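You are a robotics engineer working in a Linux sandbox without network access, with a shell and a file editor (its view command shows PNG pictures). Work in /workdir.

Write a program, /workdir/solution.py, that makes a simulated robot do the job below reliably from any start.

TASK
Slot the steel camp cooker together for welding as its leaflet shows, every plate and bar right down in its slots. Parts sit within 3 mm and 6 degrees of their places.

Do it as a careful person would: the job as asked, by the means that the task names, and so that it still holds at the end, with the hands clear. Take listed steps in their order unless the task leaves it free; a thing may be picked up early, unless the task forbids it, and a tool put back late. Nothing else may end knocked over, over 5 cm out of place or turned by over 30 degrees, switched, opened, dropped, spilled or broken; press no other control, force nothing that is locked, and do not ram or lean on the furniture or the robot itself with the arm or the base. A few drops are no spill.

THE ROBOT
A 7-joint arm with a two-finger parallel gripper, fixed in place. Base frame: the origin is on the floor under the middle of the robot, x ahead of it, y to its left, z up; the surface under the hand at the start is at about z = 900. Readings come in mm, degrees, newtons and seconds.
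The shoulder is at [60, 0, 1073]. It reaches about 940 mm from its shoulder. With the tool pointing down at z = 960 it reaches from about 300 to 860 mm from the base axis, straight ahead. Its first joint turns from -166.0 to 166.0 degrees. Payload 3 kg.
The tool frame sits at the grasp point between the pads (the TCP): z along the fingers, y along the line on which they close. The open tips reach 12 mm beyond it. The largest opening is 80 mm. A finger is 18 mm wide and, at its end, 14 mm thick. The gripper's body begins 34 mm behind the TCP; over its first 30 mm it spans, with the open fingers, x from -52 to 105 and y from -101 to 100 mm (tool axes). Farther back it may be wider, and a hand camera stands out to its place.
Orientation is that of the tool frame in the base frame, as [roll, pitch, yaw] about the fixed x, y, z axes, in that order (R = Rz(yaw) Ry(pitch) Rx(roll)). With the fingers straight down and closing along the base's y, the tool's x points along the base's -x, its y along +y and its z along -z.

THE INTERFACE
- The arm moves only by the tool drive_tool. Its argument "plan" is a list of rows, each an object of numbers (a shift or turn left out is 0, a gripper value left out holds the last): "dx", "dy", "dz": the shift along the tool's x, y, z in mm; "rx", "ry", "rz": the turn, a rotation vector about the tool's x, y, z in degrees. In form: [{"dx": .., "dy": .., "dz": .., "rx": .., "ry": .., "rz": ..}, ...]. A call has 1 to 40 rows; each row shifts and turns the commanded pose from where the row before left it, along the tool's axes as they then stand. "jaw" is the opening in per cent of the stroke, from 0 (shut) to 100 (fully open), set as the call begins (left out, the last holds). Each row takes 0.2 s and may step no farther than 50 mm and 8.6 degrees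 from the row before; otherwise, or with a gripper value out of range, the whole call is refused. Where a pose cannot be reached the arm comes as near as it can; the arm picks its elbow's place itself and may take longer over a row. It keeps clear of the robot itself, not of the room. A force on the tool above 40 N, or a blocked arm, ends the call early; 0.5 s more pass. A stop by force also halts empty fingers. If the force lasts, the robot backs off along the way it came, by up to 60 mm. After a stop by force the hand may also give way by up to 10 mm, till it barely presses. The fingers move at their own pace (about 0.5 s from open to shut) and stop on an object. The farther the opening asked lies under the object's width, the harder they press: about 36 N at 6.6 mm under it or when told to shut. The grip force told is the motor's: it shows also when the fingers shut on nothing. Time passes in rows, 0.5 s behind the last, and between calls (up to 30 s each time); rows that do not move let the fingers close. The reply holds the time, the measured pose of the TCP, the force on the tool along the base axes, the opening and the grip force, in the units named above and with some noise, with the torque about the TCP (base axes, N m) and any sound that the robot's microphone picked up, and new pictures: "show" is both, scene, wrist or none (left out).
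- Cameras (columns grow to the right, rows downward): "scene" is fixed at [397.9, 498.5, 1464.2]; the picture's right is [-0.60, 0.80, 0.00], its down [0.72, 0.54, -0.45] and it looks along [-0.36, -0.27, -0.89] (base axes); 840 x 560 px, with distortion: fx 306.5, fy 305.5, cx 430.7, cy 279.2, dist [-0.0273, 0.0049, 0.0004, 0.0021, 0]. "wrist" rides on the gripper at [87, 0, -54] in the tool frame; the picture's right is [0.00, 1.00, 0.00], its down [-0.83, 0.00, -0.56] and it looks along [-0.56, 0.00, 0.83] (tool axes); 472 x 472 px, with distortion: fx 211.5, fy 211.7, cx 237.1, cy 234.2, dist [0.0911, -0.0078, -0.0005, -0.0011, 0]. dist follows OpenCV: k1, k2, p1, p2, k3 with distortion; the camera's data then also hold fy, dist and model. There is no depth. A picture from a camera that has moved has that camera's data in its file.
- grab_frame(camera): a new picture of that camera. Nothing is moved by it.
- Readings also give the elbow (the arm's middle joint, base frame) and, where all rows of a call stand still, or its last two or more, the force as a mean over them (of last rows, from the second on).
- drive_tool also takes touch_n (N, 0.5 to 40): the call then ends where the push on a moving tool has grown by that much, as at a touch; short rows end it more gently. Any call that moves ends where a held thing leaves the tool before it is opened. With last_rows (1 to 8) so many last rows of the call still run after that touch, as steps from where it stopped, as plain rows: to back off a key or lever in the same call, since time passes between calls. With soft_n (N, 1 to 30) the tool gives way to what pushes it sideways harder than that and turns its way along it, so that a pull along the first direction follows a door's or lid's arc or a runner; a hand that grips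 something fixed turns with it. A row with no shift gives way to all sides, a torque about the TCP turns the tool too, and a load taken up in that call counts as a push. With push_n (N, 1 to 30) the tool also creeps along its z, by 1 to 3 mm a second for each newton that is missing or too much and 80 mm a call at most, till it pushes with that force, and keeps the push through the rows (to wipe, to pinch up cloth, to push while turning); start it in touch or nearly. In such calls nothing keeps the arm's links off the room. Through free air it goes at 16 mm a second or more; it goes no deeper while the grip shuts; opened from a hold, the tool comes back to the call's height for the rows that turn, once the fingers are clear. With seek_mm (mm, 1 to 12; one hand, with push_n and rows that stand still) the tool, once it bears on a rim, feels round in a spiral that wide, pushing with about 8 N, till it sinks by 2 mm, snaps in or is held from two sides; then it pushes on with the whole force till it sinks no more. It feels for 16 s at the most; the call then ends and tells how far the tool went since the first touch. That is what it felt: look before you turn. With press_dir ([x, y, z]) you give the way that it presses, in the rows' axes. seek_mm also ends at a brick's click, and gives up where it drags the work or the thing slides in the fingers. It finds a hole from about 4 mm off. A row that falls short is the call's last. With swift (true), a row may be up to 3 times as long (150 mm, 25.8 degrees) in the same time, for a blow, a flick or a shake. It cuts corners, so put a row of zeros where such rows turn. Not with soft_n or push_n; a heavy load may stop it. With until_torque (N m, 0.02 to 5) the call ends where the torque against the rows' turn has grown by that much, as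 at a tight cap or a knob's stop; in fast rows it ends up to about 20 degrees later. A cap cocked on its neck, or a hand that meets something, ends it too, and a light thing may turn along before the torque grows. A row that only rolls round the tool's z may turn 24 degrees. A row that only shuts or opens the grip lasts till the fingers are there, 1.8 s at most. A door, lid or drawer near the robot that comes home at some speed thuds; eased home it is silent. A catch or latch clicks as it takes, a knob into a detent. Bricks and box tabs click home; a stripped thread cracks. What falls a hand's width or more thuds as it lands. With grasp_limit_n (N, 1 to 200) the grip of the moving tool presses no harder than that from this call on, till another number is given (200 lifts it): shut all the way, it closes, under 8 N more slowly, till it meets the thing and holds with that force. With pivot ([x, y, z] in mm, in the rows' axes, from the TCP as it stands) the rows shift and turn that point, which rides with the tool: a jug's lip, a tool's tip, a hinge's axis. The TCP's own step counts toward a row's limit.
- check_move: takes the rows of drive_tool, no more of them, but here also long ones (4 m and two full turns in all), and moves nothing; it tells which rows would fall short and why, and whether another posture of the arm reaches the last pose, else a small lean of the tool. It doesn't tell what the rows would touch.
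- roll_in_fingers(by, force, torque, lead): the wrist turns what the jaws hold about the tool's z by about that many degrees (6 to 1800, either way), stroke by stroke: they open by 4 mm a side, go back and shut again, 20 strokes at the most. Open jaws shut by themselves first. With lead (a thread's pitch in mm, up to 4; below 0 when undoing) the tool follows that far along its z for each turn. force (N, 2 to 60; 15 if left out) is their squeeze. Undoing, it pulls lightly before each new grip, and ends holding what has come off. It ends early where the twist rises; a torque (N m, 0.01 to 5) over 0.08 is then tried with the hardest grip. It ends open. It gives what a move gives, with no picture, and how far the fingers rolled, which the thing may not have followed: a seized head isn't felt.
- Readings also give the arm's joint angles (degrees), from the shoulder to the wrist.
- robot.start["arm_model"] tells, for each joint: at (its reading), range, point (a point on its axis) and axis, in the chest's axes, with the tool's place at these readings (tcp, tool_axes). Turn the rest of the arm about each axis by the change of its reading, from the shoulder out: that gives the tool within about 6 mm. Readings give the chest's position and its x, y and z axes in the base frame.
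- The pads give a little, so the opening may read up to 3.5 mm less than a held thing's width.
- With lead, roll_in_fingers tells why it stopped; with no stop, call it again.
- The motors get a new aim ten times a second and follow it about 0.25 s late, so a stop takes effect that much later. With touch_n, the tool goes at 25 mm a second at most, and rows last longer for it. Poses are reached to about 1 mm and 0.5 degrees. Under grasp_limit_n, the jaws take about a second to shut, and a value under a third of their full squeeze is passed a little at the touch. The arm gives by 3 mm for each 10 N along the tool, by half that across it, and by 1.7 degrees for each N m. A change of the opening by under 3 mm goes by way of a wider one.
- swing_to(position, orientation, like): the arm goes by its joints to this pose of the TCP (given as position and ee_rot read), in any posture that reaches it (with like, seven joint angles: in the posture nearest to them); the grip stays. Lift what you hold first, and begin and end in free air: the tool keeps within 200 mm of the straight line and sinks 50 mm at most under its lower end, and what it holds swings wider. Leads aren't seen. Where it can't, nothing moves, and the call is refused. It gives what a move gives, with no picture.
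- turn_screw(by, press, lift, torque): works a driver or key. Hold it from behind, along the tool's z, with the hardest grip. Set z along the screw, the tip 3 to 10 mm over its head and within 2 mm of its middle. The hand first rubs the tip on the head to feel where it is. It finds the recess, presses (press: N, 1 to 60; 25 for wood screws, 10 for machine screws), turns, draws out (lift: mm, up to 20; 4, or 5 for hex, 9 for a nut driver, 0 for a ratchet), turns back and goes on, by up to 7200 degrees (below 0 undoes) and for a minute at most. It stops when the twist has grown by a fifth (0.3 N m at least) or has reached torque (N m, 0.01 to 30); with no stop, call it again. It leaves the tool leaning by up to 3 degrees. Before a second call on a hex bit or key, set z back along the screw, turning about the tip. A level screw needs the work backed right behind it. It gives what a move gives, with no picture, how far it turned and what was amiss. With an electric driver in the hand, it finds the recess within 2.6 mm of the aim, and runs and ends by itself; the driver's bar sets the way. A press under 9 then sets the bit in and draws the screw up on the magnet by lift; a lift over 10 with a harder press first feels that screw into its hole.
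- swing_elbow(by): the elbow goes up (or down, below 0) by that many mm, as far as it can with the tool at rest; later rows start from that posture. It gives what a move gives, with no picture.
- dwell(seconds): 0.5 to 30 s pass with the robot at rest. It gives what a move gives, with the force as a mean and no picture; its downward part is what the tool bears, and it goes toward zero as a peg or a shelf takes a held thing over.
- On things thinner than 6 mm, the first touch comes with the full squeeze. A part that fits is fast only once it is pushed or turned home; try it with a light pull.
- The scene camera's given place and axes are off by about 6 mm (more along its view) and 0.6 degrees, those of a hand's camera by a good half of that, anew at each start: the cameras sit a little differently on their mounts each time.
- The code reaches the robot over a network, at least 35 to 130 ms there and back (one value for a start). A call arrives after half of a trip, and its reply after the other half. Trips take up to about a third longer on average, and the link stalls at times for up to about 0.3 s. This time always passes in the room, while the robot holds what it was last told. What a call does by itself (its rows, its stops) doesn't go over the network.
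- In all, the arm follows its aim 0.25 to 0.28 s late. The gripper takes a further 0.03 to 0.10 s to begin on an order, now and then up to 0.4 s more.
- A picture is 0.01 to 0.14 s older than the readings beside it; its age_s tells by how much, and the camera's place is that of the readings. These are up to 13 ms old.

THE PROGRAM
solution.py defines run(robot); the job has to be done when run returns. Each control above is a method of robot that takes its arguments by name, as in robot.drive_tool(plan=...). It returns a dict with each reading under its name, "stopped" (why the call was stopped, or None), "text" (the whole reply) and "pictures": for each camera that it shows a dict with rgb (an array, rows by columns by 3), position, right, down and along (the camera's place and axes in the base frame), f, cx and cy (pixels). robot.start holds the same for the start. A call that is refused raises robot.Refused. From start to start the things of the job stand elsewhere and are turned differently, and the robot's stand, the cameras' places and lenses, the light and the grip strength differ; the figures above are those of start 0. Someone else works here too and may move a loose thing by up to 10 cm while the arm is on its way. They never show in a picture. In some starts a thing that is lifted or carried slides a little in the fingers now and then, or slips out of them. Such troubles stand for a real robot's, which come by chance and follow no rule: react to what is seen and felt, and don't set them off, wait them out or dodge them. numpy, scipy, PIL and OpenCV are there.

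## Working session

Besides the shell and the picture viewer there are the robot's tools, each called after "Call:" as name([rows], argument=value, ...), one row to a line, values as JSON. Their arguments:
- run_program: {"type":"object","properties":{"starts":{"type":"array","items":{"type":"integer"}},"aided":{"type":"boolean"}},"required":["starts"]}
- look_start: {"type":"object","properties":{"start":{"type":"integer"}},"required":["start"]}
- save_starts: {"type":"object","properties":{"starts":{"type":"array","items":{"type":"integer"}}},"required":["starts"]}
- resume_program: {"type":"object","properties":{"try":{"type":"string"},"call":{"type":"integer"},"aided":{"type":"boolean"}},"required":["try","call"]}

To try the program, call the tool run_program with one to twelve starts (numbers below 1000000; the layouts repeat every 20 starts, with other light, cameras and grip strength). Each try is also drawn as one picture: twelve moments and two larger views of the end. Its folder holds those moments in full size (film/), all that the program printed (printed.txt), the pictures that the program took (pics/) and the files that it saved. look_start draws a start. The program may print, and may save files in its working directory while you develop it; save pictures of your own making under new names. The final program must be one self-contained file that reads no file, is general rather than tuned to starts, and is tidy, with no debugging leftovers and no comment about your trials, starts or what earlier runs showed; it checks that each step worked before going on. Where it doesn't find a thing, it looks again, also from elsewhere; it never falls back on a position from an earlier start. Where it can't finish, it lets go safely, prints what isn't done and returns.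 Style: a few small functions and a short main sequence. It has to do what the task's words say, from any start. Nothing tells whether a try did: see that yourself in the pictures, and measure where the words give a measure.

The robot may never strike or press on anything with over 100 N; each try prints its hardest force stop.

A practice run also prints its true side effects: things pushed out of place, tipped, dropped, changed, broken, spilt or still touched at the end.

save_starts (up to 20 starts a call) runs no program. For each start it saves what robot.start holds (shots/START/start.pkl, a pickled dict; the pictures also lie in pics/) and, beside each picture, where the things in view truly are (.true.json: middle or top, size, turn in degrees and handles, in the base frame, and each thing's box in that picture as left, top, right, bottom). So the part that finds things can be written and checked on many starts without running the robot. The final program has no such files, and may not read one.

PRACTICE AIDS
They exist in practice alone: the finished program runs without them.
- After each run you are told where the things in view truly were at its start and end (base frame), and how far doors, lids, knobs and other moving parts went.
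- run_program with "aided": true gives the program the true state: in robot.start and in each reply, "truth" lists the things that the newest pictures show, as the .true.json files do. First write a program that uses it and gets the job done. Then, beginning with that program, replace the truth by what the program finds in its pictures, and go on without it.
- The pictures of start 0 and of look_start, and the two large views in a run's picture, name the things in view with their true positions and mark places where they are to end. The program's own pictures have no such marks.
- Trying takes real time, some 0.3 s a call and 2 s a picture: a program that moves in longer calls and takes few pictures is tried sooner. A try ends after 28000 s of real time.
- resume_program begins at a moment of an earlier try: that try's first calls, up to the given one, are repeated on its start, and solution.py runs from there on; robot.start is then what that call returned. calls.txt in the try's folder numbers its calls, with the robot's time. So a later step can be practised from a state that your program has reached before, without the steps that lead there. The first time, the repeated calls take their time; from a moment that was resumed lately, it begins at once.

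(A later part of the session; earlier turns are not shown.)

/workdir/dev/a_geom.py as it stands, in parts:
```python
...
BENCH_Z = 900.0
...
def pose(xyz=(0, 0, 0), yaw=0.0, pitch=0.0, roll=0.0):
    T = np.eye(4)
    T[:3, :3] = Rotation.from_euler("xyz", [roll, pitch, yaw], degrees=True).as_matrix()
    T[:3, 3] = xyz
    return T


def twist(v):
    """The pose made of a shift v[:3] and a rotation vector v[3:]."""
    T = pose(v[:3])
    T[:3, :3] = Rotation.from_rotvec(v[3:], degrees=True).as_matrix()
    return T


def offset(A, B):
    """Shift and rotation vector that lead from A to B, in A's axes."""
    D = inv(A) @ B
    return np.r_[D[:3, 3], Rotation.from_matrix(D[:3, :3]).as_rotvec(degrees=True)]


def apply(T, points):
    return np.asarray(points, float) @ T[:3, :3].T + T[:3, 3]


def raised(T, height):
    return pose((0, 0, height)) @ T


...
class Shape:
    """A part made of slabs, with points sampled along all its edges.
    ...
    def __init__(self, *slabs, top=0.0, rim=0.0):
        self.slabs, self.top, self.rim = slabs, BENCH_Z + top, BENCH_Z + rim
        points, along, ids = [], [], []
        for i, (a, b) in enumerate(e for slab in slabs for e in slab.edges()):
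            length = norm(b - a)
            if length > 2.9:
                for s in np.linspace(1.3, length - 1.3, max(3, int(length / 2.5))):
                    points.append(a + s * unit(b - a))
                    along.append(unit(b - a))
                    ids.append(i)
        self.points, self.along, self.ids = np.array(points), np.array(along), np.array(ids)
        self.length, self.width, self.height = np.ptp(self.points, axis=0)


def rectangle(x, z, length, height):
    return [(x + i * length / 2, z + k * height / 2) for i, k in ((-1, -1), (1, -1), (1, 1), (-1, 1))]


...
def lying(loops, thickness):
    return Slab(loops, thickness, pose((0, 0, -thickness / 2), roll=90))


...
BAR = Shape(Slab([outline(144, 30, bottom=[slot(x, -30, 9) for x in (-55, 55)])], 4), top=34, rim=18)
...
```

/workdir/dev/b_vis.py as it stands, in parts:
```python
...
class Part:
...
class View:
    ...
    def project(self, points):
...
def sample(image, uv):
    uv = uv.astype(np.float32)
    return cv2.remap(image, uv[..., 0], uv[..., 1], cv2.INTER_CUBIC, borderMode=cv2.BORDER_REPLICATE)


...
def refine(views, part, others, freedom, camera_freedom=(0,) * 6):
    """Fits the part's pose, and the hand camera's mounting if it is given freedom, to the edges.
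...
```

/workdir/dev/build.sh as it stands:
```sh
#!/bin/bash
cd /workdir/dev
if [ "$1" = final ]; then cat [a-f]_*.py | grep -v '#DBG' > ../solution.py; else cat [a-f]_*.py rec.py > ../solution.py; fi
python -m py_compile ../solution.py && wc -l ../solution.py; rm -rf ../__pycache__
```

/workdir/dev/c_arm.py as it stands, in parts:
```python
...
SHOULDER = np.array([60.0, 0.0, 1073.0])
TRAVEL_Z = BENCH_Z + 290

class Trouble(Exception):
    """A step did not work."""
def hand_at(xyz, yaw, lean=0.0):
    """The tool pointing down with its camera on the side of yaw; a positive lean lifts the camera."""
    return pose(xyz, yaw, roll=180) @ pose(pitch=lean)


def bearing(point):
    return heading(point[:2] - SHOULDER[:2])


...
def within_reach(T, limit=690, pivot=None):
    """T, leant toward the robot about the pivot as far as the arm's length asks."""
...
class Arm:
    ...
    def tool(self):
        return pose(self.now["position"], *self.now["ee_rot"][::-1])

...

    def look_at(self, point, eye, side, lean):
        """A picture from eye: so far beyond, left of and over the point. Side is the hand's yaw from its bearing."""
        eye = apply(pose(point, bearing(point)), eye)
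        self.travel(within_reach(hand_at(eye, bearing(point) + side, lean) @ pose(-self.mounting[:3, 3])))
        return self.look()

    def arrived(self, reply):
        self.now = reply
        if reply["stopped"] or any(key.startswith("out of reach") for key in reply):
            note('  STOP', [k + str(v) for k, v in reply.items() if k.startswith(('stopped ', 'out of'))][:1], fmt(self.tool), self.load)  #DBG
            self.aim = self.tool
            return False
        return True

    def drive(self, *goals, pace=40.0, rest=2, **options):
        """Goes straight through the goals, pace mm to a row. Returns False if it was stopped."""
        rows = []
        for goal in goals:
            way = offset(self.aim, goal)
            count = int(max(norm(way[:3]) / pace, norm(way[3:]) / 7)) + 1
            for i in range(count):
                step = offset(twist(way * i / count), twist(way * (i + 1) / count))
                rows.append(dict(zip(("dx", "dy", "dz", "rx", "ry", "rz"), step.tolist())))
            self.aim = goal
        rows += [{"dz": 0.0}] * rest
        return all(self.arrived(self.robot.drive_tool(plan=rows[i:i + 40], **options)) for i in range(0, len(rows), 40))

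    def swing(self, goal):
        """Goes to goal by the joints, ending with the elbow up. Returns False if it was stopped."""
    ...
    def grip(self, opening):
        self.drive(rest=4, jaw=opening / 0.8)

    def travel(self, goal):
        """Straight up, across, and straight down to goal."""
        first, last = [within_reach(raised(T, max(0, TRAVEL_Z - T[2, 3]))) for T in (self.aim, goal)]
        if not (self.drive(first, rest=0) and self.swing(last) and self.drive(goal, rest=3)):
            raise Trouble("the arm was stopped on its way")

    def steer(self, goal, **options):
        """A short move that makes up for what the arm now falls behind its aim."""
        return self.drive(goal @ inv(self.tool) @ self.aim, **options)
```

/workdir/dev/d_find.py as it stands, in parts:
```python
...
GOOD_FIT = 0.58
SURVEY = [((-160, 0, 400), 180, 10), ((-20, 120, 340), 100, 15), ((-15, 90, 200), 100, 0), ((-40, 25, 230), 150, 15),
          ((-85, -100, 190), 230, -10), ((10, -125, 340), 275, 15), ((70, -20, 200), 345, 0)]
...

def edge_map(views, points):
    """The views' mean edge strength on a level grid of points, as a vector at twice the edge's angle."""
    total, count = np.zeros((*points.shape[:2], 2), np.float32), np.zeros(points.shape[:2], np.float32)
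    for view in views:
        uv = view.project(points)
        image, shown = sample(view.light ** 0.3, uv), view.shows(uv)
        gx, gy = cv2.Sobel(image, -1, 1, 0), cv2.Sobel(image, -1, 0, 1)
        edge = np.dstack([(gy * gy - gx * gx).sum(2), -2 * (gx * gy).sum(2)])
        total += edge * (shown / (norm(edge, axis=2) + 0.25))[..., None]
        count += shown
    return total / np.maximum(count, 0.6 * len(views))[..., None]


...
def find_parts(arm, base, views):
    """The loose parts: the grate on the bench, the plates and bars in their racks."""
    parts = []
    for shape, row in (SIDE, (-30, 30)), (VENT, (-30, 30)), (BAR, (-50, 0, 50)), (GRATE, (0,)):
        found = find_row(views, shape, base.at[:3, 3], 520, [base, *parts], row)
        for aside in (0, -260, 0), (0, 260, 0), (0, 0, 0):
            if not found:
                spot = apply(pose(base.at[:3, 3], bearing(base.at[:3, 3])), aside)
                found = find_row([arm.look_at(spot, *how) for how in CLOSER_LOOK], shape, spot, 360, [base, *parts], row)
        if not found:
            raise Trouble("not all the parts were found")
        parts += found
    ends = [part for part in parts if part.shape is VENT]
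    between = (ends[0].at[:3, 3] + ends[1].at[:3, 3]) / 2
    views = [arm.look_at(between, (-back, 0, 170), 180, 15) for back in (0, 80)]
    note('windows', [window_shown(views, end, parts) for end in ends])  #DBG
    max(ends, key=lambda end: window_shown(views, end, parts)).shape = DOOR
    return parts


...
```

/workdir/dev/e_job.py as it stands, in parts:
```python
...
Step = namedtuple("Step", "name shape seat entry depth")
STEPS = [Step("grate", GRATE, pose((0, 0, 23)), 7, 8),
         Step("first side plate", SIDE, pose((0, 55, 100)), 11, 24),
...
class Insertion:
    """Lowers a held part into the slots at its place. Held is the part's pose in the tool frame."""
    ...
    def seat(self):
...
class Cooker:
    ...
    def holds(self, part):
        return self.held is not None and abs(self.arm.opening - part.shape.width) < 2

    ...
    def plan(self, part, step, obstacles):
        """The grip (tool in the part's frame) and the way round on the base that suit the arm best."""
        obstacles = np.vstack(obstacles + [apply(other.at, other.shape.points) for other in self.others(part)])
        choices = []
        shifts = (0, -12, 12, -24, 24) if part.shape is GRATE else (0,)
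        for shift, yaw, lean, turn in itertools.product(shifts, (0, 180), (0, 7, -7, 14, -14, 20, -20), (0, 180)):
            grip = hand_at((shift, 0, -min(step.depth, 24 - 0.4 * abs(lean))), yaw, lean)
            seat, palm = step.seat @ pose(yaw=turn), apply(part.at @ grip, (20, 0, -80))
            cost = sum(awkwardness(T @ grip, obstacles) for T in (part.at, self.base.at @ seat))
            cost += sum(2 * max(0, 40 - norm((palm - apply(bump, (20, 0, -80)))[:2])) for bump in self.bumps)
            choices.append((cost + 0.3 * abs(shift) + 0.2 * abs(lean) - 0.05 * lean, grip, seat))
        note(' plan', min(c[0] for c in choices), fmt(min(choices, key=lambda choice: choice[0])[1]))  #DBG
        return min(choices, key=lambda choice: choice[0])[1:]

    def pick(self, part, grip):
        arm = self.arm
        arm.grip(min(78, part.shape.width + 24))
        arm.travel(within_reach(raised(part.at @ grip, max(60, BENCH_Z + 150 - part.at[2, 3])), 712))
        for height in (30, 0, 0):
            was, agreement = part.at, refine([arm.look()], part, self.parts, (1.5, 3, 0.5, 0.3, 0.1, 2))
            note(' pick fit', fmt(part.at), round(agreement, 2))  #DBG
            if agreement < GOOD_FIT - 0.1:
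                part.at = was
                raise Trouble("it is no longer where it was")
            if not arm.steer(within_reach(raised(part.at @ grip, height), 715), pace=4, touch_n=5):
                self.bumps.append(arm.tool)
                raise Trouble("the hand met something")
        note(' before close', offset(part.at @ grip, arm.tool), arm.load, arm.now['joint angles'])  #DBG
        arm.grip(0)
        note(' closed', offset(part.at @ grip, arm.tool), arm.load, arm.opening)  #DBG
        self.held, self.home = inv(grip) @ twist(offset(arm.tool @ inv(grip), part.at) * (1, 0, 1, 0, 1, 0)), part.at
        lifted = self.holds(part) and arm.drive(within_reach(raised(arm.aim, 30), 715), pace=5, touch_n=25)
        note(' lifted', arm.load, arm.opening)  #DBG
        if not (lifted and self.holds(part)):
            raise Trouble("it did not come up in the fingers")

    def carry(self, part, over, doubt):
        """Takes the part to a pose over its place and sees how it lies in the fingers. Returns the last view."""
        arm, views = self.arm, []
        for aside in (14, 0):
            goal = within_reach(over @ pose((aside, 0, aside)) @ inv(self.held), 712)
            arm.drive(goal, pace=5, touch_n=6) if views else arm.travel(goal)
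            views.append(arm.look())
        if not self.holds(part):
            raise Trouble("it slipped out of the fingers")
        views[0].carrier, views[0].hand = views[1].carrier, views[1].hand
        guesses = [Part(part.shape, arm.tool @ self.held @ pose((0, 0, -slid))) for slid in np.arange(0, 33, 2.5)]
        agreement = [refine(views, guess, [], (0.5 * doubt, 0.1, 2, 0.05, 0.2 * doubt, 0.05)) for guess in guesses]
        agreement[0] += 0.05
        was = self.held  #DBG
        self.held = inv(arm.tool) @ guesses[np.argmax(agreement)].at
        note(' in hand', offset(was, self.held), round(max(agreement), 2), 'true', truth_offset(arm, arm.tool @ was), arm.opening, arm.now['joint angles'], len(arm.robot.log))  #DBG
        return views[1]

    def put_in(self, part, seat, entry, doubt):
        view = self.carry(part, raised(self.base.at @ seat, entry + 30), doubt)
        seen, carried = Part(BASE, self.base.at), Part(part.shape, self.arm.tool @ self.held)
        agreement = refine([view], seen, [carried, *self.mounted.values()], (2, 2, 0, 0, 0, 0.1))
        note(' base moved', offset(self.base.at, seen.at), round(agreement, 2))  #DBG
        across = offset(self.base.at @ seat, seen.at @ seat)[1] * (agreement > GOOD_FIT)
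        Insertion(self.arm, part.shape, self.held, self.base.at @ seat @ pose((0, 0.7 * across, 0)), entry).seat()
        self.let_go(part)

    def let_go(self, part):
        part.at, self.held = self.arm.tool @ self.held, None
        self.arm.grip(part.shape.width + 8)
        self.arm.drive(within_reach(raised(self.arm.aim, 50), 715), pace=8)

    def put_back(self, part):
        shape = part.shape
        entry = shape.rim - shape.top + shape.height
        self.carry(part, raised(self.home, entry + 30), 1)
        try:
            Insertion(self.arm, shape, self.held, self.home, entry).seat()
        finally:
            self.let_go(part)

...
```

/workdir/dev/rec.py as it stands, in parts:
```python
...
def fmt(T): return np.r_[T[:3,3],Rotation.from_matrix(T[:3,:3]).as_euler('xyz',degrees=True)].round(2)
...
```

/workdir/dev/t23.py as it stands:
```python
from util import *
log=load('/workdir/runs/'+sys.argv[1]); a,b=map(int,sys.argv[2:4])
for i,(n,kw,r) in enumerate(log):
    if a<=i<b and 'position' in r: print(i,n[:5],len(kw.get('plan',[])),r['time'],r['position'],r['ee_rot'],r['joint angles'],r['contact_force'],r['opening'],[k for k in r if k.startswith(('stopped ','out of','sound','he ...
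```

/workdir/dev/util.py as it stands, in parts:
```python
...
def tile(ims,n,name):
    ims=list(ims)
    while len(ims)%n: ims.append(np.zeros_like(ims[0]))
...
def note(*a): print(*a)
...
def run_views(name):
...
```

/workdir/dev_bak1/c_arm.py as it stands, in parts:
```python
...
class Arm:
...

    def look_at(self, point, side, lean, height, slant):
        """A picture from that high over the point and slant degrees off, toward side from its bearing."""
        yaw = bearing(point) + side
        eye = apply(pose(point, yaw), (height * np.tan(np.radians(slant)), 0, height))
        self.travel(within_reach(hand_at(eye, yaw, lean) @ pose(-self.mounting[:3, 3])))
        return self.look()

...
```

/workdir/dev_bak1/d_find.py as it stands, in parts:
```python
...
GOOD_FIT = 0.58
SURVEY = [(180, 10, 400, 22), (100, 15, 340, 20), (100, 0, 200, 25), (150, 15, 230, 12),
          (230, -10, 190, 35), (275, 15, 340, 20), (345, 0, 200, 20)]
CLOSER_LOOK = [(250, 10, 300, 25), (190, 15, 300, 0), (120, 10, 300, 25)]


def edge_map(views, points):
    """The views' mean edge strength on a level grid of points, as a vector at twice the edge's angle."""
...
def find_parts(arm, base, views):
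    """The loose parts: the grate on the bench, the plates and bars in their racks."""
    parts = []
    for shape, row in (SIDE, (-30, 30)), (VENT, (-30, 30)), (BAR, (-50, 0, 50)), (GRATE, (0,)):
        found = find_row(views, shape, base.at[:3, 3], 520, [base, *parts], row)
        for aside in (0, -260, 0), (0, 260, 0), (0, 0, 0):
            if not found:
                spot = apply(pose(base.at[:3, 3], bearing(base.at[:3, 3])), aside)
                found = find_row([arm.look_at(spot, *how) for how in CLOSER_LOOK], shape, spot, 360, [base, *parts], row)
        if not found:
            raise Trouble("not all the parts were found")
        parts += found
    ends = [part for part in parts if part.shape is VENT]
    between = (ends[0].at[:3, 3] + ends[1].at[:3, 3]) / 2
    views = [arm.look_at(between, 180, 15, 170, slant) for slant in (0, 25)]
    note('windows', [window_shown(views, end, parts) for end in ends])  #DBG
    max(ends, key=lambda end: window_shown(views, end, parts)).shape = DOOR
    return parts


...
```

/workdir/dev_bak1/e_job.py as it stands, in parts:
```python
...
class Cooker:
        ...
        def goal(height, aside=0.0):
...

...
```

View /workdir/pics/o.png

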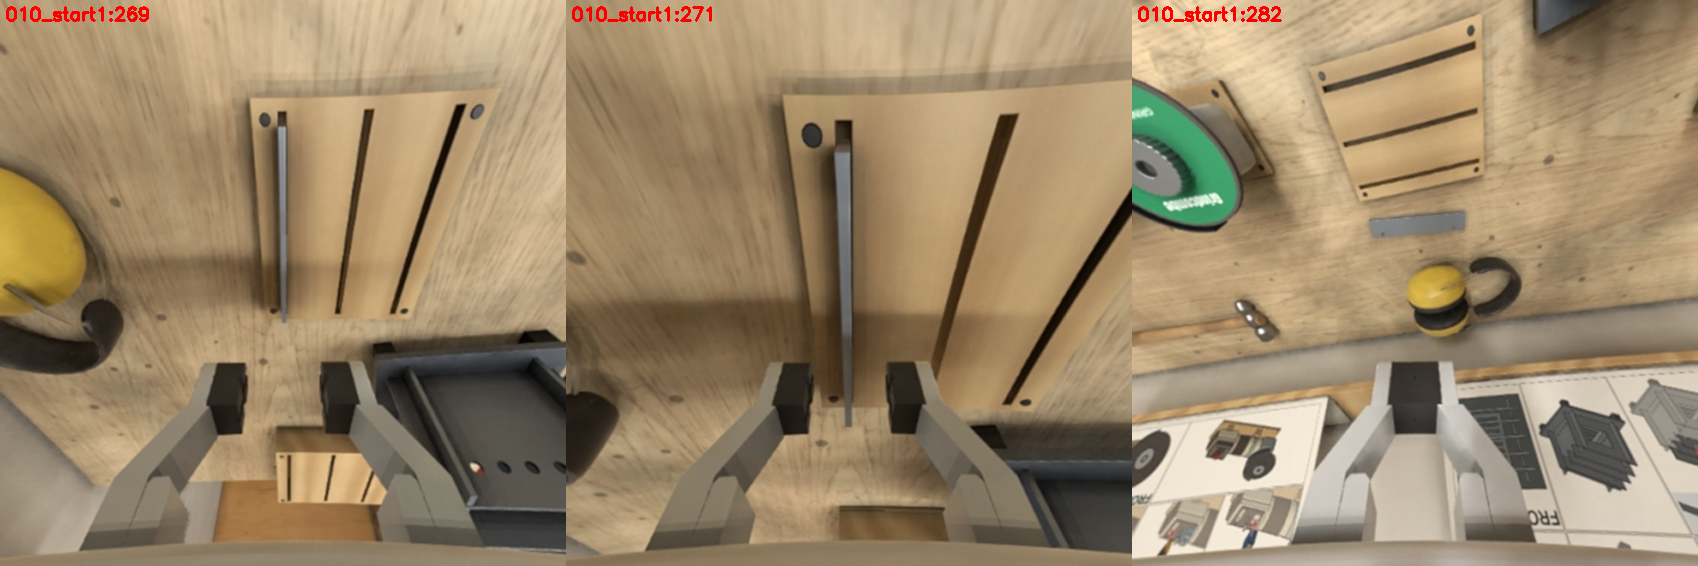

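```bash
cd /workdir/dev && python - <<'E'
s=open('c_arm.py').read()
s=s.replace("TRAVEL_Z = BENCH_Z + 290","TRAVEL_Z = BENCH_Z + 180")
s=s.replace("self.travel(within_reach(hand_at(eye, bearing(point) + side, lean) @ pose(-self.mounting[:3, 3])))","self.travel(within_reach(hand_at(eye, yaw, lean) @ pose(-self.mounting[:3, 3]), pivot=point))")
s=s.replace('''    def look_at(self, point, eye, side, lean):
        """A picture from eye: so far beyond, left of and over the point. Side is the hand's yaw from its bearing."""
        eye = apply(pose(point, bearing(point)), eye)
''','''    def look_at(self, point, side, lean, height, slant):
        """A picture from that high over the point and slant degrees off, toward side from its bearing."""
        yaw = bearing(point) + side
        eye = apply(pose(point, yaw), (height * np.tan(np.radians(slant)), 0, height))
''')
s=s.replace('''    def travel(self, goal):
        """Straight up, across, and straight down to goal."""
        first, last = [within_reach(raised(T, max(0, TRAVEL_Z - T[2, 3]))) for T in (self.aim, goal)]
        if not (self.drive(first, rest=0) and self.swing(last) and self.drive(goal, rest=3)):''','''    def travel(self, goal, load=0.0):
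        """Straight up, across, and straight down to goal, with a load hanging so far under the tool."""
        first, last = [within_reach(raised(T, max(0, TRAVEL_Z + load - T[2, 3])), 705) for T in (self.aim, goal)]
        if not (self.drive(first, rest=0) and self.swing(last) and self.drive(goal, rest=3)):''')
s=s.replace("def drive(self, *goals, pace=40.0","def drive(self, *goals, pace=20.0")
open('c_arm.py','w').write(s)
s=open('d_find.py').read()
a=s.index("SURVEY ="); b=s.index("def edge_map")
s=s[:a]+'''SURVEY = [(180, 10, 400, 22), (100, 15, 340, 20), (100, 0, 200, 25), (150, 15, 230, 12),
          (230, -10, 190, 35), (275, 15, 340, 20), (345, 0, 200, 20)]
CLOSER_LOOK = [(side, 5, 320, 22) for side in (85, 175, 265, 355)]


'''+s[b:]
s=s.replace("arm.look_at(between, (-back, 0, 170), 180, 15) for back in (0, 80)","arm.look_at(between, 180, 15, 170, slant) for slant in (0, 25)")
open('d_find.py','w').write(s)
s=open('e_job.py').read()
s=s.replace("-min(step.depth, 24 - 0.4 * abs(lean))","-min(step.depth - 0.12 * abs(lean), 24 - 0.4 * abs(lean))").replace("pose((0, 0, 23)), 7, 8)","pose((0, 0, 23)), 7, 9)")
a=s.index("        note(' before close'"); b=s.index("    def carry(")
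s=s[:a]+'''        self.home = part.at
        self.take(part, grip)
        if part.shape is BAR:
            self.take_deeper(part, grip)
        lifted = arm.drive(within_reach(raised(arm.aim, 30), 715), pace=5, touch_n=25)
        note(' lifted', arm.load, arm.opening)  #DBG
        if not (lifted and self.holds(part)):
            raise Trouble("it did not come up in the fingers")

    def take(self, part, grip):
        self.arm.grip(0)
        note(' closed', offset(part.at @ grip, self.arm.tool), self.arm.load, self.arm.opening)  #DBG
        self.held = inv(grip) @ twist(offset(self.arm.tool @ inv(grip), part.at) * (1, 0, 1, 0, 1, 0))
        if not self.holds(part):
            raise Trouble("the fingers did not close on it")

    def take_deeper(self, part, grip):
        """Too little of a bar stands out of its rack for a safe grip: stands it on the rack and takes it again."""
        arm, sunk = self.arm, part.shape.sunk
        beside = pose(7.5 * part.at[:3, 1]) @ arm.aim
        arm.drive(raised(arm.aim, sunk + 4), raised(beside, sunk + 4), pace=3, touch_n=15)
        arm.drive(raised(beside, sunk - 3), pace=1, touch_n=3)
        part.at = arm.tool @ self.held
        note(' stood', fmt(part.at), arm.load, arm.opening)  #DBG
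        arm.grip(part.shape.width + 4.5)
        arm.steer(part.at @ raised(grip, -sunk), pace=2, touch_n=5)
        self.take(part, raised(grip, -sunk))

'''+s[b:]
s=s.replace("else arm.travel(goal)","else arm.travel(goal, part.shape.height)")
s=s.replace("(0.5 * doubt, 0.1, 2, 0.05, 0.2 * doubt, 0.05)","(0.5 * doubt, 0.2, 2, 0.05, 0.2 * doubt, 0.05)")
s=s.replace("        self.held = inv(arm.tool) @ guesses[np.argmax(agreement)].at\n","        slid = offset(arm.tool @ self.held, guesses[np.argmax(agreement)].at)\n        self.held = self.held @ twist(slid * (1, 0, 1, 0, 1, 0))\n")
s=s.replace('''        across = offset(self.base.at @ seat, seen.at @ seat)[1] * (agreement > GOOD_FIT)
''','').replace(" @ pose((0, 0.7 * across, 0))","")
s=s.replace("self.arm.grip(part.shape.width + 8)","self.arm.grip(part.shape.width + 5)")
s=s.replace('''        shape = part.shape
        entry = shape.rim - shape.top + shape.height
        self.carry(part, raised(self.home, entry + 30), 1)
        try:
            Insertion(self.arm, shape, self.held, self.home, entry).seat()''','''        self.carry(part, raised(self.home, part.shape.sunk + 30), 1)
        try:
            Insertion(self.arm, part.shape, self.held, self.home, part.shape.sunk).seat()''')
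open('e_job.py','w').write(s)
s=open('a_geom.py').read()
s=s.replace("np.ptp(self.points, axis=0)\n","np.ptp(self.points, axis=0)\n        self.sunk = rim - top + self.height\n")
open('a_geom.py','w').write(s)
s=open('c_arm.py').read()
s=s.replace("[k + str(v) for k, v in reply.items() if k.startswith(('stopped ', 'out of'))][:1]","str(reply['stopped'])[:62]")
open('c_arm.py','w').write(s)
E
./build.sh
```

```text
849 ../solution.py
```

Call:
run_program(starts=[21,2,11,13,16,17], aided=true)

```text
start 21: the program ran to its end; ended at 688 s after 356 calls; force stops 0; side effects: none; picture: runs/011_start21/film.png
truly, at the start (base frame, mm): cooker base middle [396.0, 414.0, 913.0], turned 53.0 degrees; fire grate middle [641.0, 188.0, 915.0], turned 121.0 degrees; side plate middle [267.0, 549.0, 960.0], turned -45.0 degrees; side plate middle [309.0, 592.0, 960.0], turned -45.0 degrees; door plate middle [352.0, 634.0, 954.0], turned -45.0 degrees; vent plate middle [394.0, 677.0, 954.0], turned -45.0 degrees; pot bar middle [603.0, 334.0, 919.0], turned -45.0 degrees; pot bar middle [638.0, 369.0, 919.0], turned -45.0 degrees; pot bar middle [673.0, 404.0, 919.0], turned -45.0 degrees
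truly, at the end (base frame, mm): cooker base middle [396.0, 414.0, 913.0], turned 53.0 degrees; fire grate middle [396.0, 414.0, 934.0], turned -127.0 degrees; side plate middle [429.0, 457.0, 971.0], turned -37.0 degrees; side plate middle [363.0, 369.0, 971.0], turned -37.0 degrees; door plate middle [351.0, 446.0, 976.0], turned -127.0 degrees; vent plate middle [440.0, 380.0, 976.0], turned -127.0 degrees; pot bar middle [419.0, 395.0, 1024.0], turned -127.0 degrees; pot bar middle [396.0, 413.0, 1024.0], turned -127.0 degrees; pot bar middle [372.0, 431.0, 1024.0], turned -127.0 degrees; knurled lock nut middle [762.0, 203.0, 1021.0], turned -45.0 degrees; new grinding disc middle [762.0, 203.0, 1011.0], turned -45.0 degrees
second pot bar: the fingers did not close on it
[np.True_, np.True_, np.True_, np.True_, np.True_, np.True_, np.True_, np.True_]

start 2: the program ran to its end; ended at 670 s after 351 calls; force stops 0; side effects: none; picture: runs/011_start2/film.png
truly, at the start (base frame, mm): cooker base middle [425.0, 438.0, 913.0], turned -137.0 degrees; fire grate middle [369.0, 170.0, 915.0], turned -3.0 degrees; side plate middle [161.0, 443.0, 960.0], turned -45.0 degrees; side plate middle [203.0, 486.0, 960.0], turned -45.0 degrees; door plate middle [245.0, 528.0, 954.0], turned -45.0 degrees; vent plate middle [288.0, 571.0, 954.0], turned -45.0 degrees; pot bar middle [496.0, 228.0, 919.0], turned -45.0 degrees; pot bar middle [532.0, 263.0, 919.0], turned -45.0 degrees; pot bar middle [567.0, 298.0, 919.0], turned -45.0 degrees; cooker leaflet middle [628.0, 635.0, 1220.0], turned -45.0 degrees
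truly, at the end (base frame, mm): cooker base middle [425.0, 438.0, 913.0], turned -137.0 degrees; fire grate middle [425.0, 438.0, 934.0], turned 43.0 degrees; side plate middle [384.0, 401.0, 971.0], turned -47.0 degrees; side plate middle [465.0, 476.0, 971.0], turned -47.0 degrees; door plate middle [462.0, 398.0, 976.0], turned -137.0 degrees; vent plate middle [387.0, 479.0, 976.0], turned -137.0 degrees; pot bar middle [404.0, 460.0, 1024.0], turned -137.0 degrees; pot bar middle [425.0, 438.0, 1024.0], turned -137.0 degrees; pot bar middle [445.0, 416.0, 1024.0], turned -137.0 degrees; ear defenders middle [686.0, 474.0, 941.0], turned 45.0 degrees
grate: it is no longer where it was
[np.True_, np.True_, np.True_, np.True_, np.True_, np.True_, np.True_, np.True_]

start 11: the program ran to its end; ended at 633 s after 323 calls; force stops 0; side effects: none; picture: runs/011_start11/film.png
truly, at the start (base frame, mm): cooker base middle [663.0, 96.0, 913.0], turned -11.0 degrees; fire grate middle [592.0, -169.0, 915.0], turned -157.0 degrees; side plate middle [627.0, 300.0, 960.0], turned -90.0 degrees; side plate middle [687.0, 300.0, 960.0], turned -90.0 degrees; door plate middle [747.0, 300.0, 954.0], turned -90.0 degrees; vent plate middle [807.0, 300.0, 954.0], turned -90.0 degrees; pot bar middle [712.0, -90.0, 919.0], turned -90.0 degrees; pot bar middle [762.0, -90.0, 919.0], turned -90.0 degrees; pot bar middle [812.0, -90.0, 919.0], turned -90.0 degrees
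truly, at the end (base frame, mm): cooker base middle [663.0, 96.0, 913.0], turned -11.0 degrees; fire grate middle [663.0, 96.0, 934.0], turned 169.0 degrees; side plate middle [609.0, 107.0, 971.0], turned -101.0 degrees; side plate middle [717.0, 86.0, 971.0], turned -101.0 degrees; door plate middle [652.0, 42.0, 976.0], turned 169.0 degrees; vent plate middle [673.0, 150.0, 976.0], turned -11.0 degrees; pot bar middle [669.0, 125.0, 1024.0], turned 169.0 degrees; pot bar middle [663.0, 96.0, 1024.0], turned 169.0 degrees; pot bar middle [657.0, 67.0, 1024.0], turned 169.0 degrees; cooker leaflet middle [1094.0, 105.0, 1220.0], turned -90.0 degrees; left workbench drawer middle [695.0, -21.0, 778.0], slid to 0.0 (shut 0.0, open 415.0); knurled lock nut middle [732.0, -295.0, 1021.0], turned -90.0 degrees; new grinding disc middle [732.0, -295.0, 1011.0], turned -90.0 degrees; ear defenders middle [1020.0, -50.0, 941.0], turned 0.0 degrees
truly, parts that move: left workbench drawer slides from 0 (shut) to 415 (open) mm: 0 at the start, 0 to 0 on the way, 0 at the end
[np.True_, np.True_, np.True_, np.True_, np.True_, np.True_, np.True_, np.True_]

start 13: the program ran to its end; ended at 603 s after 314 calls; force stops 0; side effects: none; picture: runs/011_start13/film.png
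truly, at the start (base frame, mm): cooker base middle [534.0, -98.0, 913.0], turned -83.0 degrees; fire grate middle [740.0, -58.0, 915.0], turned -111.0 degrees; side plate middle [477.0, 100.0, 960.0], turned -90.0 degrees; side plate middle [537.0, 100.0, 960.0], turned -90.0 degrees; door plate middle [597.0, 100.0, 954.0], turned -90.0 degrees; vent plate middle [657.0, 100.0, 954.0], turned -90.0 degrees; pot bar middle [562.0, -290.0, 919.0], turned -90.0 degrees; pot bar middle [612.0, -290.0, 919.0], turned -90.0 degrees; pot bar middle [662.0, -290.0, 919.0], turned -90.0 degrees; left workbench drawer middle [545.0, -221.0, 778.0], slid to 0.0 (shut 0.0, open 415.0)
truly, at the end (base frame, mm): cooker base middle [534.0, -98.0, 913.0], turned -83.0 degrees; fire grate middle [534.0, -98.0, 934.0], turned 97.0 degrees; side plate middle [528.0, -43.0, 971.0], turned -173.0 degrees; side plate middle [541.0, -152.0, 971.0], turned -173.0 degrees; door plate middle [479.0, -104.0, 976.0], turned 97.0 degrees; vent plate middle [588.0, -91.0, 976.0], turned -83.0 degrees; pot bar middle [564.0, -94.0, 1024.0], turned -83.0 degrees; pot bar middle [534.0, -97.0, 1024.0], turned -83.0 degrees; pot bar middle [504.0, -101.0, 1024.0], turned -83.0 degrees; cooker leaflet middle [944.0, -95.0, 1220.0], turned -90.0 degrees; knurled lock nut middle [582.0, -495.0, 1021.0], turned -90.0 degrees; ear defenders middle [870.0, -250.0, 941.0], turned 0.0 degrees; new grinding disc middle [582.0, -495.0, 1011.0], turned -90.0 degrees; left workbench drawer middle [545.0, -221.0, 778.0], slid to 0.0 (shut 0.0, open 415.0)
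truly, parts that move: left workbench drawer slides from 0 (shut) to 415 (open) mm: 0 at the start, 0 to 0 on the way, 0 at the end
[np.True_, np.True_, np.True_, np.True_, np.True_, np.True_, np.True_, np.True_]

start 16: the program ran to its end; ended at 652 s after 345 calls; force stops 1, the hardest at 40 N; side effects: none; picture: runs/011_start16/film.png
truly, at the start (base frame, mm): cooker base middle [352.0, 493.0, 913.0], turned 134.0 degrees; fire grate middle [494.0, 303.0, 915.0], turned 63.0 degrees; side plate middle [196.0, 620.0, 960.0], turned -45.0 degrees; side plate middle [238.0, 663.0, 960.0], turned -45.0 degrees; door plate middle [281.0, 705.0, 954.0], turned -45.0 degrees; vent plate middle [323.0, 747.0, 954.0], turned -45.0 degrees; pot bar middle [532.0, 404.0, 919.0], turned -45.0 degrees; pot bar middle [567.0, 440.0, 919.0], turned -45.0 degrees; pot bar middle [602.0, 475.0, 919.0], turned -45.0 degrees
truly, at the end (base frame, mm): cooker base middle [353.0, 493.0, 913.0], turned 134.0 degrees; fire grate middle [352.0, 493.0, 934.0], turned -46.0 degrees; side plate middle [314.0, 532.0, 971.0], turned -136.0 degrees; side plate middle [391.0, 453.0, 971.0], turned -136.0 degrees; door plate middle [314.0, 454.0, 976.0], turned -46.0 degrees; vent plate middle [392.0, 531.0, 976.0], turned -46.0 degrees; pot bar middle [374.0, 514.0, 1024.0], turned -46.0 degrees; pot bar middle [556.0, 431.0, 918.0], turned -46.0 degrees; pot bar middle [602.0, 475.0, 919.0], turned -45.0 degrees; knurled lock nut middle [691.0, 274.0, 1021.0], turned -45.0 degrees; new grinding disc middle [691.0, 274.0, 1011.0], turned -45.0 degrees; ear defenders middle [721.0, 651.0, 941.0], turned 45.0 degrees; cooker leaflet middle [666.0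, 817.0, 1220.0], turned -45.0 degrees; burnt brush block middle [602.0, 185.0, 914.0], turned -45.0 degrees; clogged dust filter middle [645.0, 143.0, 914.0], turned -45.0 degrees; cover knob middle [834.0, 130.0, 1002.0], turned -45.0 degrees
second pot bar: the arm was stopped on its way
second pot bar: it is not standing where it can be picked up
second pot bar: it is not standing where it can be picked up
second pot bar: it is not standing where it can be picked up
second pot bar: it is not standing where it can be picked up
second pot bar: it is not standing where it can be picked up
the second pot bar could not be put in

start 17: the program ran to its end; ended at 663 s after 340 calls; force stops 0; side effects: none; picture: runs/011_start17/film.png
truly, at the start (base frame, mm): cooker base middle [332.0, 416.0, 913.0], turned -44.0 degrees; fire grate middle [464.0, 558.0, 915.0], turned 26.0 degrees; side plate middle [161.0, 514.0, 960.0], turned -45.0 degrees; side plate middle [203.0, 556.0, 960.0], turned -45.0 degrees; door plate middle [245.0, 599.0, 954.0], turned -45.0 degrees; vent plate middle [288.0, 641.0, 954.0], turned -45.0 degrees; pot bar middle [496.0, 298.0, 919.0], turned -45.0 degrees; pot bar middle [532.0, 334.0, 919.0], turned -45.0 degrees; pot bar middle [567.0, 369.0, 919.0], turned -45.0 degrees; knurled lock nut middle [656.0, 167.0, 1021.0], turned -45.0 degrees; new grinding disc middle [656.0, 167.0, 1011.0], turned -45.0 degrees; burnt brush block middle [567.0, 79.0, 914.0], turned -45.0 degrees; clogged dust filter middle [610.0, 37.0, 914.0], turned -45.0 degrees
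truly, at the end (base frame, mm): cooker base middle [332.0, 416.0, 913.0], turned -44.0 degrees; fire grate middle [332.0, 416.0, 934.0], turned 135.0 degrees; side plate middle [293.0, 455.0, 971.0], turned -135.0 degrees; side plate middle [372.0, 378.0, 971.0], turned -135.0 degrees; door plate middle [294.0, 378.0, 976.0], turned -45.0 degrees; vent plate middle [371.0, 456.0, 976.0], turned -45.0 degrees; pot bar middle [353.0, 438.0, 1024.0], turned -44.0 degrees; pot bar middle [332.0, 416.0, 1024.0], turned -44.0 degrees; pot bar middle [311.0, 396.0, 1024.0], turned -45.0 degrees; cooker leaflet middle [628.0, 715.0, 1220.0], turned -45.0 degrees; ear defenders middle [686.0, 544.0, 941.0], turned 45.0 degrees
first pot bar: it did not come up in the fingers
first pot bar: the arm was stopped on its way
[np.True_, np.True_, np.True_, np.True_, np.True_, np.True_, np.True_, np.True_]
```

```bash
cd /workdir/dev && sed -n '/second pot bar call/,/in hand/p' ../runs/011_start21/notes.txt | cut -c1-170 | head -30; echo; sed -n '/second pot bar call/,/in hand/p' ../runs/011_start16/notes.txt | cut -c1-170 | head -14; echo; sed -n '/first pot bar call/,/in hand/p' ../runs/011_start17/notes.txt | cut -c1-170 | head -34; grep -h "passed its" ../runs/011_*/notes.txt; for s in 21 2 11 13 16 17; do echo $s $(grep "in hand" ../runs/011_start$s/notes.txt | sed 's/[][]/ /g' | awk '{printf "%s/%s ", $5,$7}') probes $(grep -c probe ../runs/011_start$s/notes.txt); done
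```

```text
second pot bar call 241 t 471.5
 plan 0.19999626264647896 [  0.    0.   -2.5 180.    0.  180. ]
 pick fit [638.   368.86 933.48  -0.    -0.   134.68] 0.91
 pick fit [637.81 369.41 933.52  -0.01  -0.   134.71] 0.98
 pick fit [637.73 369.52 933.65  -0.    -0.02 134.7 ] 0.83
 closed [ 0.2  -0.18 -0.75 -0.3   0.02 -0.4 ] [-0.16 -0.45  0.18 -0.01 -0.01  0.02] 4.0
  STOP stopped in row 10: the held thing left the tool; the commanded [635.8 367.9 949.4 179.7   0.1 -44.9] [-0.7   0.2  -0.1  -0.02  0.    0.  ]
  STOP stopped in row 9: the force on the tool changed by as much as  [633.9 364.9 946.3 179.7   0.  -44.9] [-0.3   0.1  -0.7   0.01  0.04 -0.02]
 stood [633.76 365.05 948.05   0.3   -0.02 135.1 ] [-0.3   0.1  -0.7   0.01  0.04 -0.02] 0.0
  STOP stopped in row 3: the force on the tool changed by as much as  [634.1 366.1 946.3 179.7   0.  -44.9] [-0.1   0.4   0.2   0.01 -0.01  0.02]
 closed [ -0.43  -1.06 -14.76  -0.     0.02   0.  ] [ 0.03  0.25 -0.01  0.    0.    0.  ] 0.0
TROUBLE the fingers did not close on it 257
 placed [-0.98  1.06 -0.21  0.02  0.34 -0.37] 0.23
 row [638.57 368.72 932.85   0.     0.01 134.7 ] 0.93
 plan 0.19982134576172672 [  0.    0.   -2.5 180.    0.  180. ]
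 pick fit [638.86 369.14 932.84  -0.01   0.01 134.71] 0.99
 pick fit [638.8  369.06 932.78  -0.01   0.   134.67] 0.95
 pick fit [638.82 369.5  932.8   -0.03   0.   134.67] 0.85
 closed [ 0.76 -0.06 -0.6  -0.23 -0.   -0.13] [-1.88 -1.93  0.94  0.01  0.04  0.1 ] 3.8
 stood [632.97 365.35 944.7    0.1    0.   134.6 ] [0.37 0.12 0.68 0.14 0.15 0.05] 3.8
 closed [-0.22  1.11 -0.5   0.   -0.   -0.  ] [-0.2  -0.13  0.24  0.05  0.03 -0.02] 3.7
 lifted [-0.15 -0.09 -1.27  0.03 -0.04 -0.04] 3.7
 in hand [ 0.01  0.    0.41  0.    0.07 -0.  ] 0.94 true (array([-0.24,  0.27,  1.9 ]), 0) 3.7 [44.1, -2.3, 6.8, 121.4, 0.2, 60.9, -2.3] 296

second pot bar call 248 t 475.1
 plan 0.15734699930094218 [  0.    0.   -2.5 180.    0.  180. ]
 pick fit [567.35 440.03 932.61   0.01   0.03 134.57] 0.94
 pick fit [567.29 439.94 932.61   0.01   0.02 134.79] 0.95
 pick fit [567.4  439.91 932.57  -0.02   0.02 134.68] 0.92
 closed [-0.35 -0.35 -0.13 -0.02  0.08 -0.32] [-0.45 -0.18  0.14 -0.02 -0.03 -0.02] 3.8
  STOP stopped in row 10: the force on the tool changed by as much as [561.3 435.4 942.3 180.   -0.1 -45. ] [-0.72 -0.54  2.14  0.03  0.02 -0.02]
 stood [561.55 435.15 944.67   0.     0.02 135.  ] [-0.72 -0.54  2.14  0.03  0.02 -0.02] 3.8
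 closed [-0.56  0.07 -0.13  0.    0.08  0.  ] [-0.43 -0.45  2.65  0.    0.03 -0.01] 3.8
 lifted [-0.21  0.38 -1.33 -0.02  0.    0.  ] 3.8
  STOP stopped in row 7: the held thing left the tool; the commanded  [ 560.9  436.2 1054.5 -179.8   -0.1  -45. ] [ 0.   -0.5   2.1   0.02 -0.04 -0.03]
TROUBLE the arm was stopped on its way 266
 placed [ 1.64  0.83 -0.81 -3.65  0.33 -0.18] 0.28
 row [602.58 474.73 932.43   0.     0.01 134.78] 0.88

first pot bar call 195 t 383.9
 plan 0.17939689313011753 [  0.    0.   -2.5 180.    0.  180. ]
 pick fit [496.38 298.12 933.23  -0.     0.01 134.73] 0.93
 pick fit [496.28 298.31 933.22  -0.01   0.   134.81] 0.94
 pick fit [496.16 298.35 933.12   0.02   0.   134.89] 0.92
 closed [ 0.63  0.15 -0.38 -0.28 -0.2  -0.11] [-0.02  0.03  0.2   0.01 -0.03  0.  ] 3.5
  STOP stopped in row 10: the force on the tool changed by as much as [491.2 292.5 942.8 179.7   0.2 -45. ] [-0.06 -0.32  2.27 -0.03 -0.01  0.01]
 stood [490.76 292.95 944.92   0.3    0.   135.  ] [-0.06 -0.32  2.27 -0.03 -0.01  0.01] 3.5
 closed [-0.43 -0.57 -0.18 -0.   -0.2  -0.  ] [-0.07 -0.34  0.25  0.02 -0.01  0.07] 4.0
 lifted [-0.33  0.11  0.04  0.03 -0.01 -0.02] 0.0
TROUBLE it did not come up in the fingers 212
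  STOP stopped in row 1: the held thing left the tool; the commanded  [490.8 293.  959.3 179.8   0.2 -45. ] [ 0.   -0.6   0.2   0.01  0.   -0.01]
TROUBLE the arm was stopped on its way 213
 placed [ 0.05 -1.12  0.5  -0.48  0.19  0.14] 0.23
 plan 0.17920643063768366 [  0.    0.   -2.5 180.    0.  180. ]
 pick fit [492.05 293.53 944.95   0.27   0.02 134.49] 0.95
 pick fit [491.95 293.79 944.99   0.22   0.02 134.59] 0.92
 pick fit [491.84 293.52 945.05   0.17   0.02 134.61] 0.8
 closed [-0.43  0.18 -0.55  0.17  0.18  0.01] [ 0.    0.03  0.42 -0.13 -0.04 -0.02] 3.6
 stood [487.   288.49 955.35  -0.     0.02 134.6 ] [ 0.03  0.05 -1.43  0.01  0.   -0.01] 3.6
 closed [-0.09 -0.07 -1.05  0.    0.18 -0.  ] [ 0.07 -0.03  0.33  0.02 -0.02 -0.03] 3.9
 lifted [ 0.13 -0.06 -1.23 -0.01  0.01  0.01] 3.9
 in hand [-0.36 -0.   -9.3   0.    0.01 -0.  ] 0.95 true (array([-0.26,  0.1 , -8.95]), 0) 3.9 [54.7, -3.5, 1.6, 122.8, -0.1, 60.6, -79.0] 252
  STOP stopped in row 1: the force on the tool passed its limit at 40 [526.2 399.5 928.6 179.9   0.  -45.2] [-0.4  -0.47  4.11  0.01 -0.01  0.03]
21 -0.05/0.1 -0.12/0.13 -0.18/0.1 -0.22/0.11 -0.11/0.14 -0.25/0.03 0.41/0.07 0.02/0.04 probes 0
2 -0.06/0.16 -0.07/-0.08 -0.05/0.05 -0.37/0.03 -0.15/0.04 -29.99/-0.02 0.77/0.11 0.13/0.11 probes 17
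11 -0.07/-0.26 0.19/-0.17 -0.17/-0.07 1.09/0.02 1.62/-0.22 1.55/-0.04 1.03/-0.09 0.6/-0.08 probes 9
13 0.29/0.01 0.1/-0.01 -0.17/0. -0.16/-0.05 0.07/-0.06 0.14/0. -0.1/-0.01 0.01/0.09 probes 0
16 0.19/-0.04 0.03/-0.01 0.09/0.03 0.13/0.06 -0.85/-0.12 0.67/0.04 probes 12
17 0.05/0.21 -0.15/-0. 0.09/-0.03 0.35/0.01 -0.21/-0.05 -9.3/0.01 -0.24/-0.05 -0.49/0.02 probes 0
```

```bash
cd /workdir/dev && sed -n '/first pot bar call/,/placed/p' ../runs/011_start2/notes.txt | cut -c1-190 | head -30; sed -n '/second pot bar call/,$p' ../runs/011_start16/notes.txt | grep -c .;  grep -B6 -A4 "passed its" ../runs/011_start16/notes.txt | cut -c1-170; python t23.py 011_start16 261 267 | cut -c1-180; python t23.py 011_start17 208 213 | cut -c1-180;
```

```text
first pot bar call 239 t 453.8
 plan 0.2365122601852447 [  0.    0.   -2.5 180.    0.  180. ]
 pick fit [496.27 227.85 933.82  -0.01  -0.05 134.89] 0.95
 pick fit [496.25 227.92 933.81  -0.04  -0.05 135.04] 1.0
 pick fit [496.02 228.1  933.82  -0.06  -0.06 135.05] 0.92
 closed [-0.29 -0.27  0.32 -0.06  0.06  0.45] [-0.47 -0.06  0.04  0.    0.03  0.01] 3.8
  STOP stopped in row 9: the force on the tool changed by as much as  [490.4 222.9 943.1 180.    0.  -45.4] [-1.55 -1.21  3.86 -0.1  -0.09 -0.01]
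 stood [490.61 222.69 945.92  -0.    -0.06 134.6 ] [-1.55 -1.21  3.86 -0.1  -0.09 -0.01] 3.8
 closed [-0.35  0.21  0.02  0.    0.06 -0.  ] [ 0.01  0.04  0.5   0.   -0.03  0.02] 4.0
 lifted [ 0.25  0.41 -1.06 -0.01  0.02  0.03] 3.5
 in hand [  0.84   0.   -29.99   0.    -0.02   0.  ] 0.82 true (array([  0.5 ,   0.38, -28.42]), 0) 3.5 [51.5, 4.9, 1.7, 112.5, -0.3, 62.8, 10.8] 262
 base moved [-0.07 -0.32  0.   -0.    0.    0.  ] 0.8
  at 2 [-0.76  0.24 21.81 -0.1   0.03 -0.16] [-0.02  0.15 -1.26  0.02  0.01 -0.02]
  STOP stopped in row 16: the held thing left the tool; the commanded [ 403.1  460.2 1054.2 -179.9   -0.1 -137.5] [-0.2   0.2   0.1  -0.01 -0.02 -0.03]
  down [-0.5   0.67  1.81 -0.1   0.03 -0.16] [-0.18  0.05  1.36]
  press [-1.12  0.51 -0.99 -0.1  -0.08  0.44] [-0.03 -0.4   5.44]
  relax [-1.12  0.51 -0.99 -0.1  -0.08  0.44] [-0.41 -0.39  3.88]
 placed [-0.01  0.14  0.16  0.13  0.12  0.15] 0.92
42
 pick fit [532.04 404.66 931.67  -0.01   0.05 134.61] 0.95
 pick fit [531.96 404.74 931.61   0.     0.05 134.67] 0.95
 pick fit [531.9  404.78 931.6   -0.01   0.05 134.74] 0.92
 closed [ 0.27  0.69  0.6  -0.01 -0.35  0.04] [0.07 0.04 0.28 0.09 0.11 0.01] 3.8
  STOP stopped in row 10: the force on the tool changed by as much as [ 526.5  399.6  940.3 -180.     0.3  -45.3] [ 0.12 -0.49  0.75 -0.02 -0.02  0.02]
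 stood [526.31 399.79 943.4   -0.     0.05 134.7 ] [ 0.12 -0.49  0.75 -0.02 -0.02  0.02] 3.8
  STOP stopped in row 1: the force on the tool passed its limit at 40 [526.2 399.5 928.6 179.9   0.  -45.2] [-0.4  -0.47  4.11  0.01 -0.01  0.03]
 closed [ 0.12  0.28 -1.7  -0.1  -0.04 -0.1 ] [-0.4  -0.47  4.11  0.01 -0.01  0.03] 4.1
 lifted [ 0.19 -0.19 -1.39  0.01  0.03  0.01] 4.1
 in hand [-0.16  0.    0.67 -0.    0.04  0.  ] 0.89 true (array([-0.61,  0.34,  2.9 ]), 0) 4.1 [55.0, 9.3, 3.7, 106.9, -0.5, 63.6, -75.4] 238
 base moved [ 0.1  -0.33  0.    0.    0.    0.02] 0.7
261 drive 4 501.8 [561.3, 435.4, 942.3] [180.0, -0.1, -45.0] [39.6, 27.6, 1.6, 99.4, -1.1, 52.9, -93.3] [-1.1, -0.2, -0.4] 9.5 [] []
262 drive 10 504.4 [561.1, 435.5, 928.2] [180.0, -0.1, -45.0] [39.5, 28.8, 1.7, 99.8, -1.2, 51.4, -93.3] [-0.2, -0.2, 3.2] 9.5 [] []
263 drive 4 505.9 [561.1, 435.5, 928.3] [180.0, -0.1, -45.0] [39.5, 28.8, 1.7, 99.8, -1.1, 51.4, -93.3] [-1.1, -0.4, 3.1] 3.8 [] []
264 drive 8 508.1 [561.4, 435.3, 957.9] [180.0, -0.1, -45.0] [39.2, 26.5, 2.0, 98.8, -1.2, 54.7, -93.3] [0.3, 0.1, -1.2] 3.8 [] []
265 drive 8 509.9 [560.9, 436.2, 1054.5] [-179.8, -0.1, -45.0] [38.3, 21.2, 3.3, 92.3, -1.4, 66.4, -93.1] [0.0, -0.5, 2.1] 0.2 ['stopped in row 7'] []
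266 drive 2 510.9 [560.6, 436.4, 1077.9] [180.0, -0.1, -45.0] [38.1, 20.4, 3.5, 89.9, -1.4, 69.7, -93.1] [0.3, 0.1, -0.3] 0.2 [] []
208 drive 4 410.7 [491.3, 292.5, 942.8] [179.7, 0.2, -45.0] [33.8, 6.0, 0.4, 131.7, 0.2, 42.7, -101.0] [-0.1, 0.3, -0.4] 9.0 [] []
209 drive 10 413.4 [490.8, 293.6, 928.6] [179.7, 0.2, -45.0] [33.7, 7.5, 0.5, 132.1, 0.1, 40.7, -100.9] [-0.3, 0.1, -0.8] 9.0 [] []
210 drive 4 414.8 [490.8, 293.6, 928.6] [179.7, 0.2, -45.0] [33.7, 7.5, 0.5, 132.1, 0.1, 40.7, -100.9] [-0.6, 0.2, 0.4] 4.0 [] []
211 drive 8 417.1 [491.0, 293.2, 958.3] [179.7, 0.2, -45.0] [33.5, 4.4, 0.7, 131.1, 0.1, 44.9, -100.9] [-0.4, 1.4, 0.7] 0.0 [] []
212 drive 7 417.9 [490.8, 293.0, 959.3] [179.8, 0.2, -45.0] [33.4, 4.3, 0.8, 131.1, 0.1, 44.9, -100.9] [0.0, -0.6, 0.2] 0.0 ['stopped in row 1'] []
```

```bash
cd /workdir/dev && cat > t26.py <<'E'
from util import *
log,I,B=run_views('011_start16'); ks=[k for k in I if k>266][:4]; vs=[I[k] for k in ks]
C=pose((567.3,439.9,916),135); ims=[]
t=np.arange(-110,110,.5)
for v in vs[:3]:
    P=apply(C,np.dstack(np.meshgrid(t,t,[-1.0]))); im=sample(v.rgb,v.project(P))[...,::-1].clip(0,255).astype(np.uint8).copy()
    for q in range(-100,101,10):
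        u=int((q+110)*2); cv2.line(im,(u,215),(u,225 if q%50 else 235),(0,0,255)); cv2.line(im,(215,u),(225 if q%50 else 235,u),(0,0,255))
    ims.append(im)
tile(ims,3,'o.png')
for name,c in (('011_start16',C),('011_start13',pose((612,-290,916),90)),('011_start17',pose((532,334,916),135))):
    log,I,B=run_views(name); vs=list(I.values())[:7]+list(I.values())[-10:]; R=[]
    for L in range(164,182,2):
        for W in range(120,136,2):
            p=Part(Shape(lying([rectangle(0,0,L,W)],16),top=16,rim=8),c); a=refine(vs,p,[],(2,2,1,0,0,1)); R.append((round(a,2),L,W,fmt(p.at)))
    print(sorted(R,key=lambda r:-r[0])[:3])
E
python t26.py
```

```text
[(np.float64(0.73), 168, 130, array([568.9 , 441.4 , 914.5 ,   0.  ,  -0.  , 134.73])), (np.float64(0.71), 168, 124, array([566.73, 439.2 , 914.83,  -0.  ,  -0.  , 134.66])), (np.float64(0.67), 166, 130, array([568.72, 441.45, 914.93,  -0.  ,   0.  , 134.73]))]
[(np.float64(0.55), 168, 130, array([ 614.33, -289.87,  914.69,    0.  ,   -0.  ,   90.12])), (np.float64(0.5), 166, 130, array([ 614.32, -288.96,  914.83,    0.  ,    0.  ,   90.04])), (np.float64(0.5), 168, 124, array([ 612.04, -289.89,  914.61,   -0.  ,   -0.  ,   90.13]))]
[(np.float64(0.65), 168, 130, array([533.69, 335.13, 915.78,   0.  ,  -0.  , 135.01])), (np.float64(0.6), 166, 130, array([533.19, 335.72, 915.87,   0.  ,   0.  , 134.9 ])), (np.float64(0.59), 164, 130, array([532.49, 336.47, 915.74,   0.  ,  -0.  , 134.91]))]
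```

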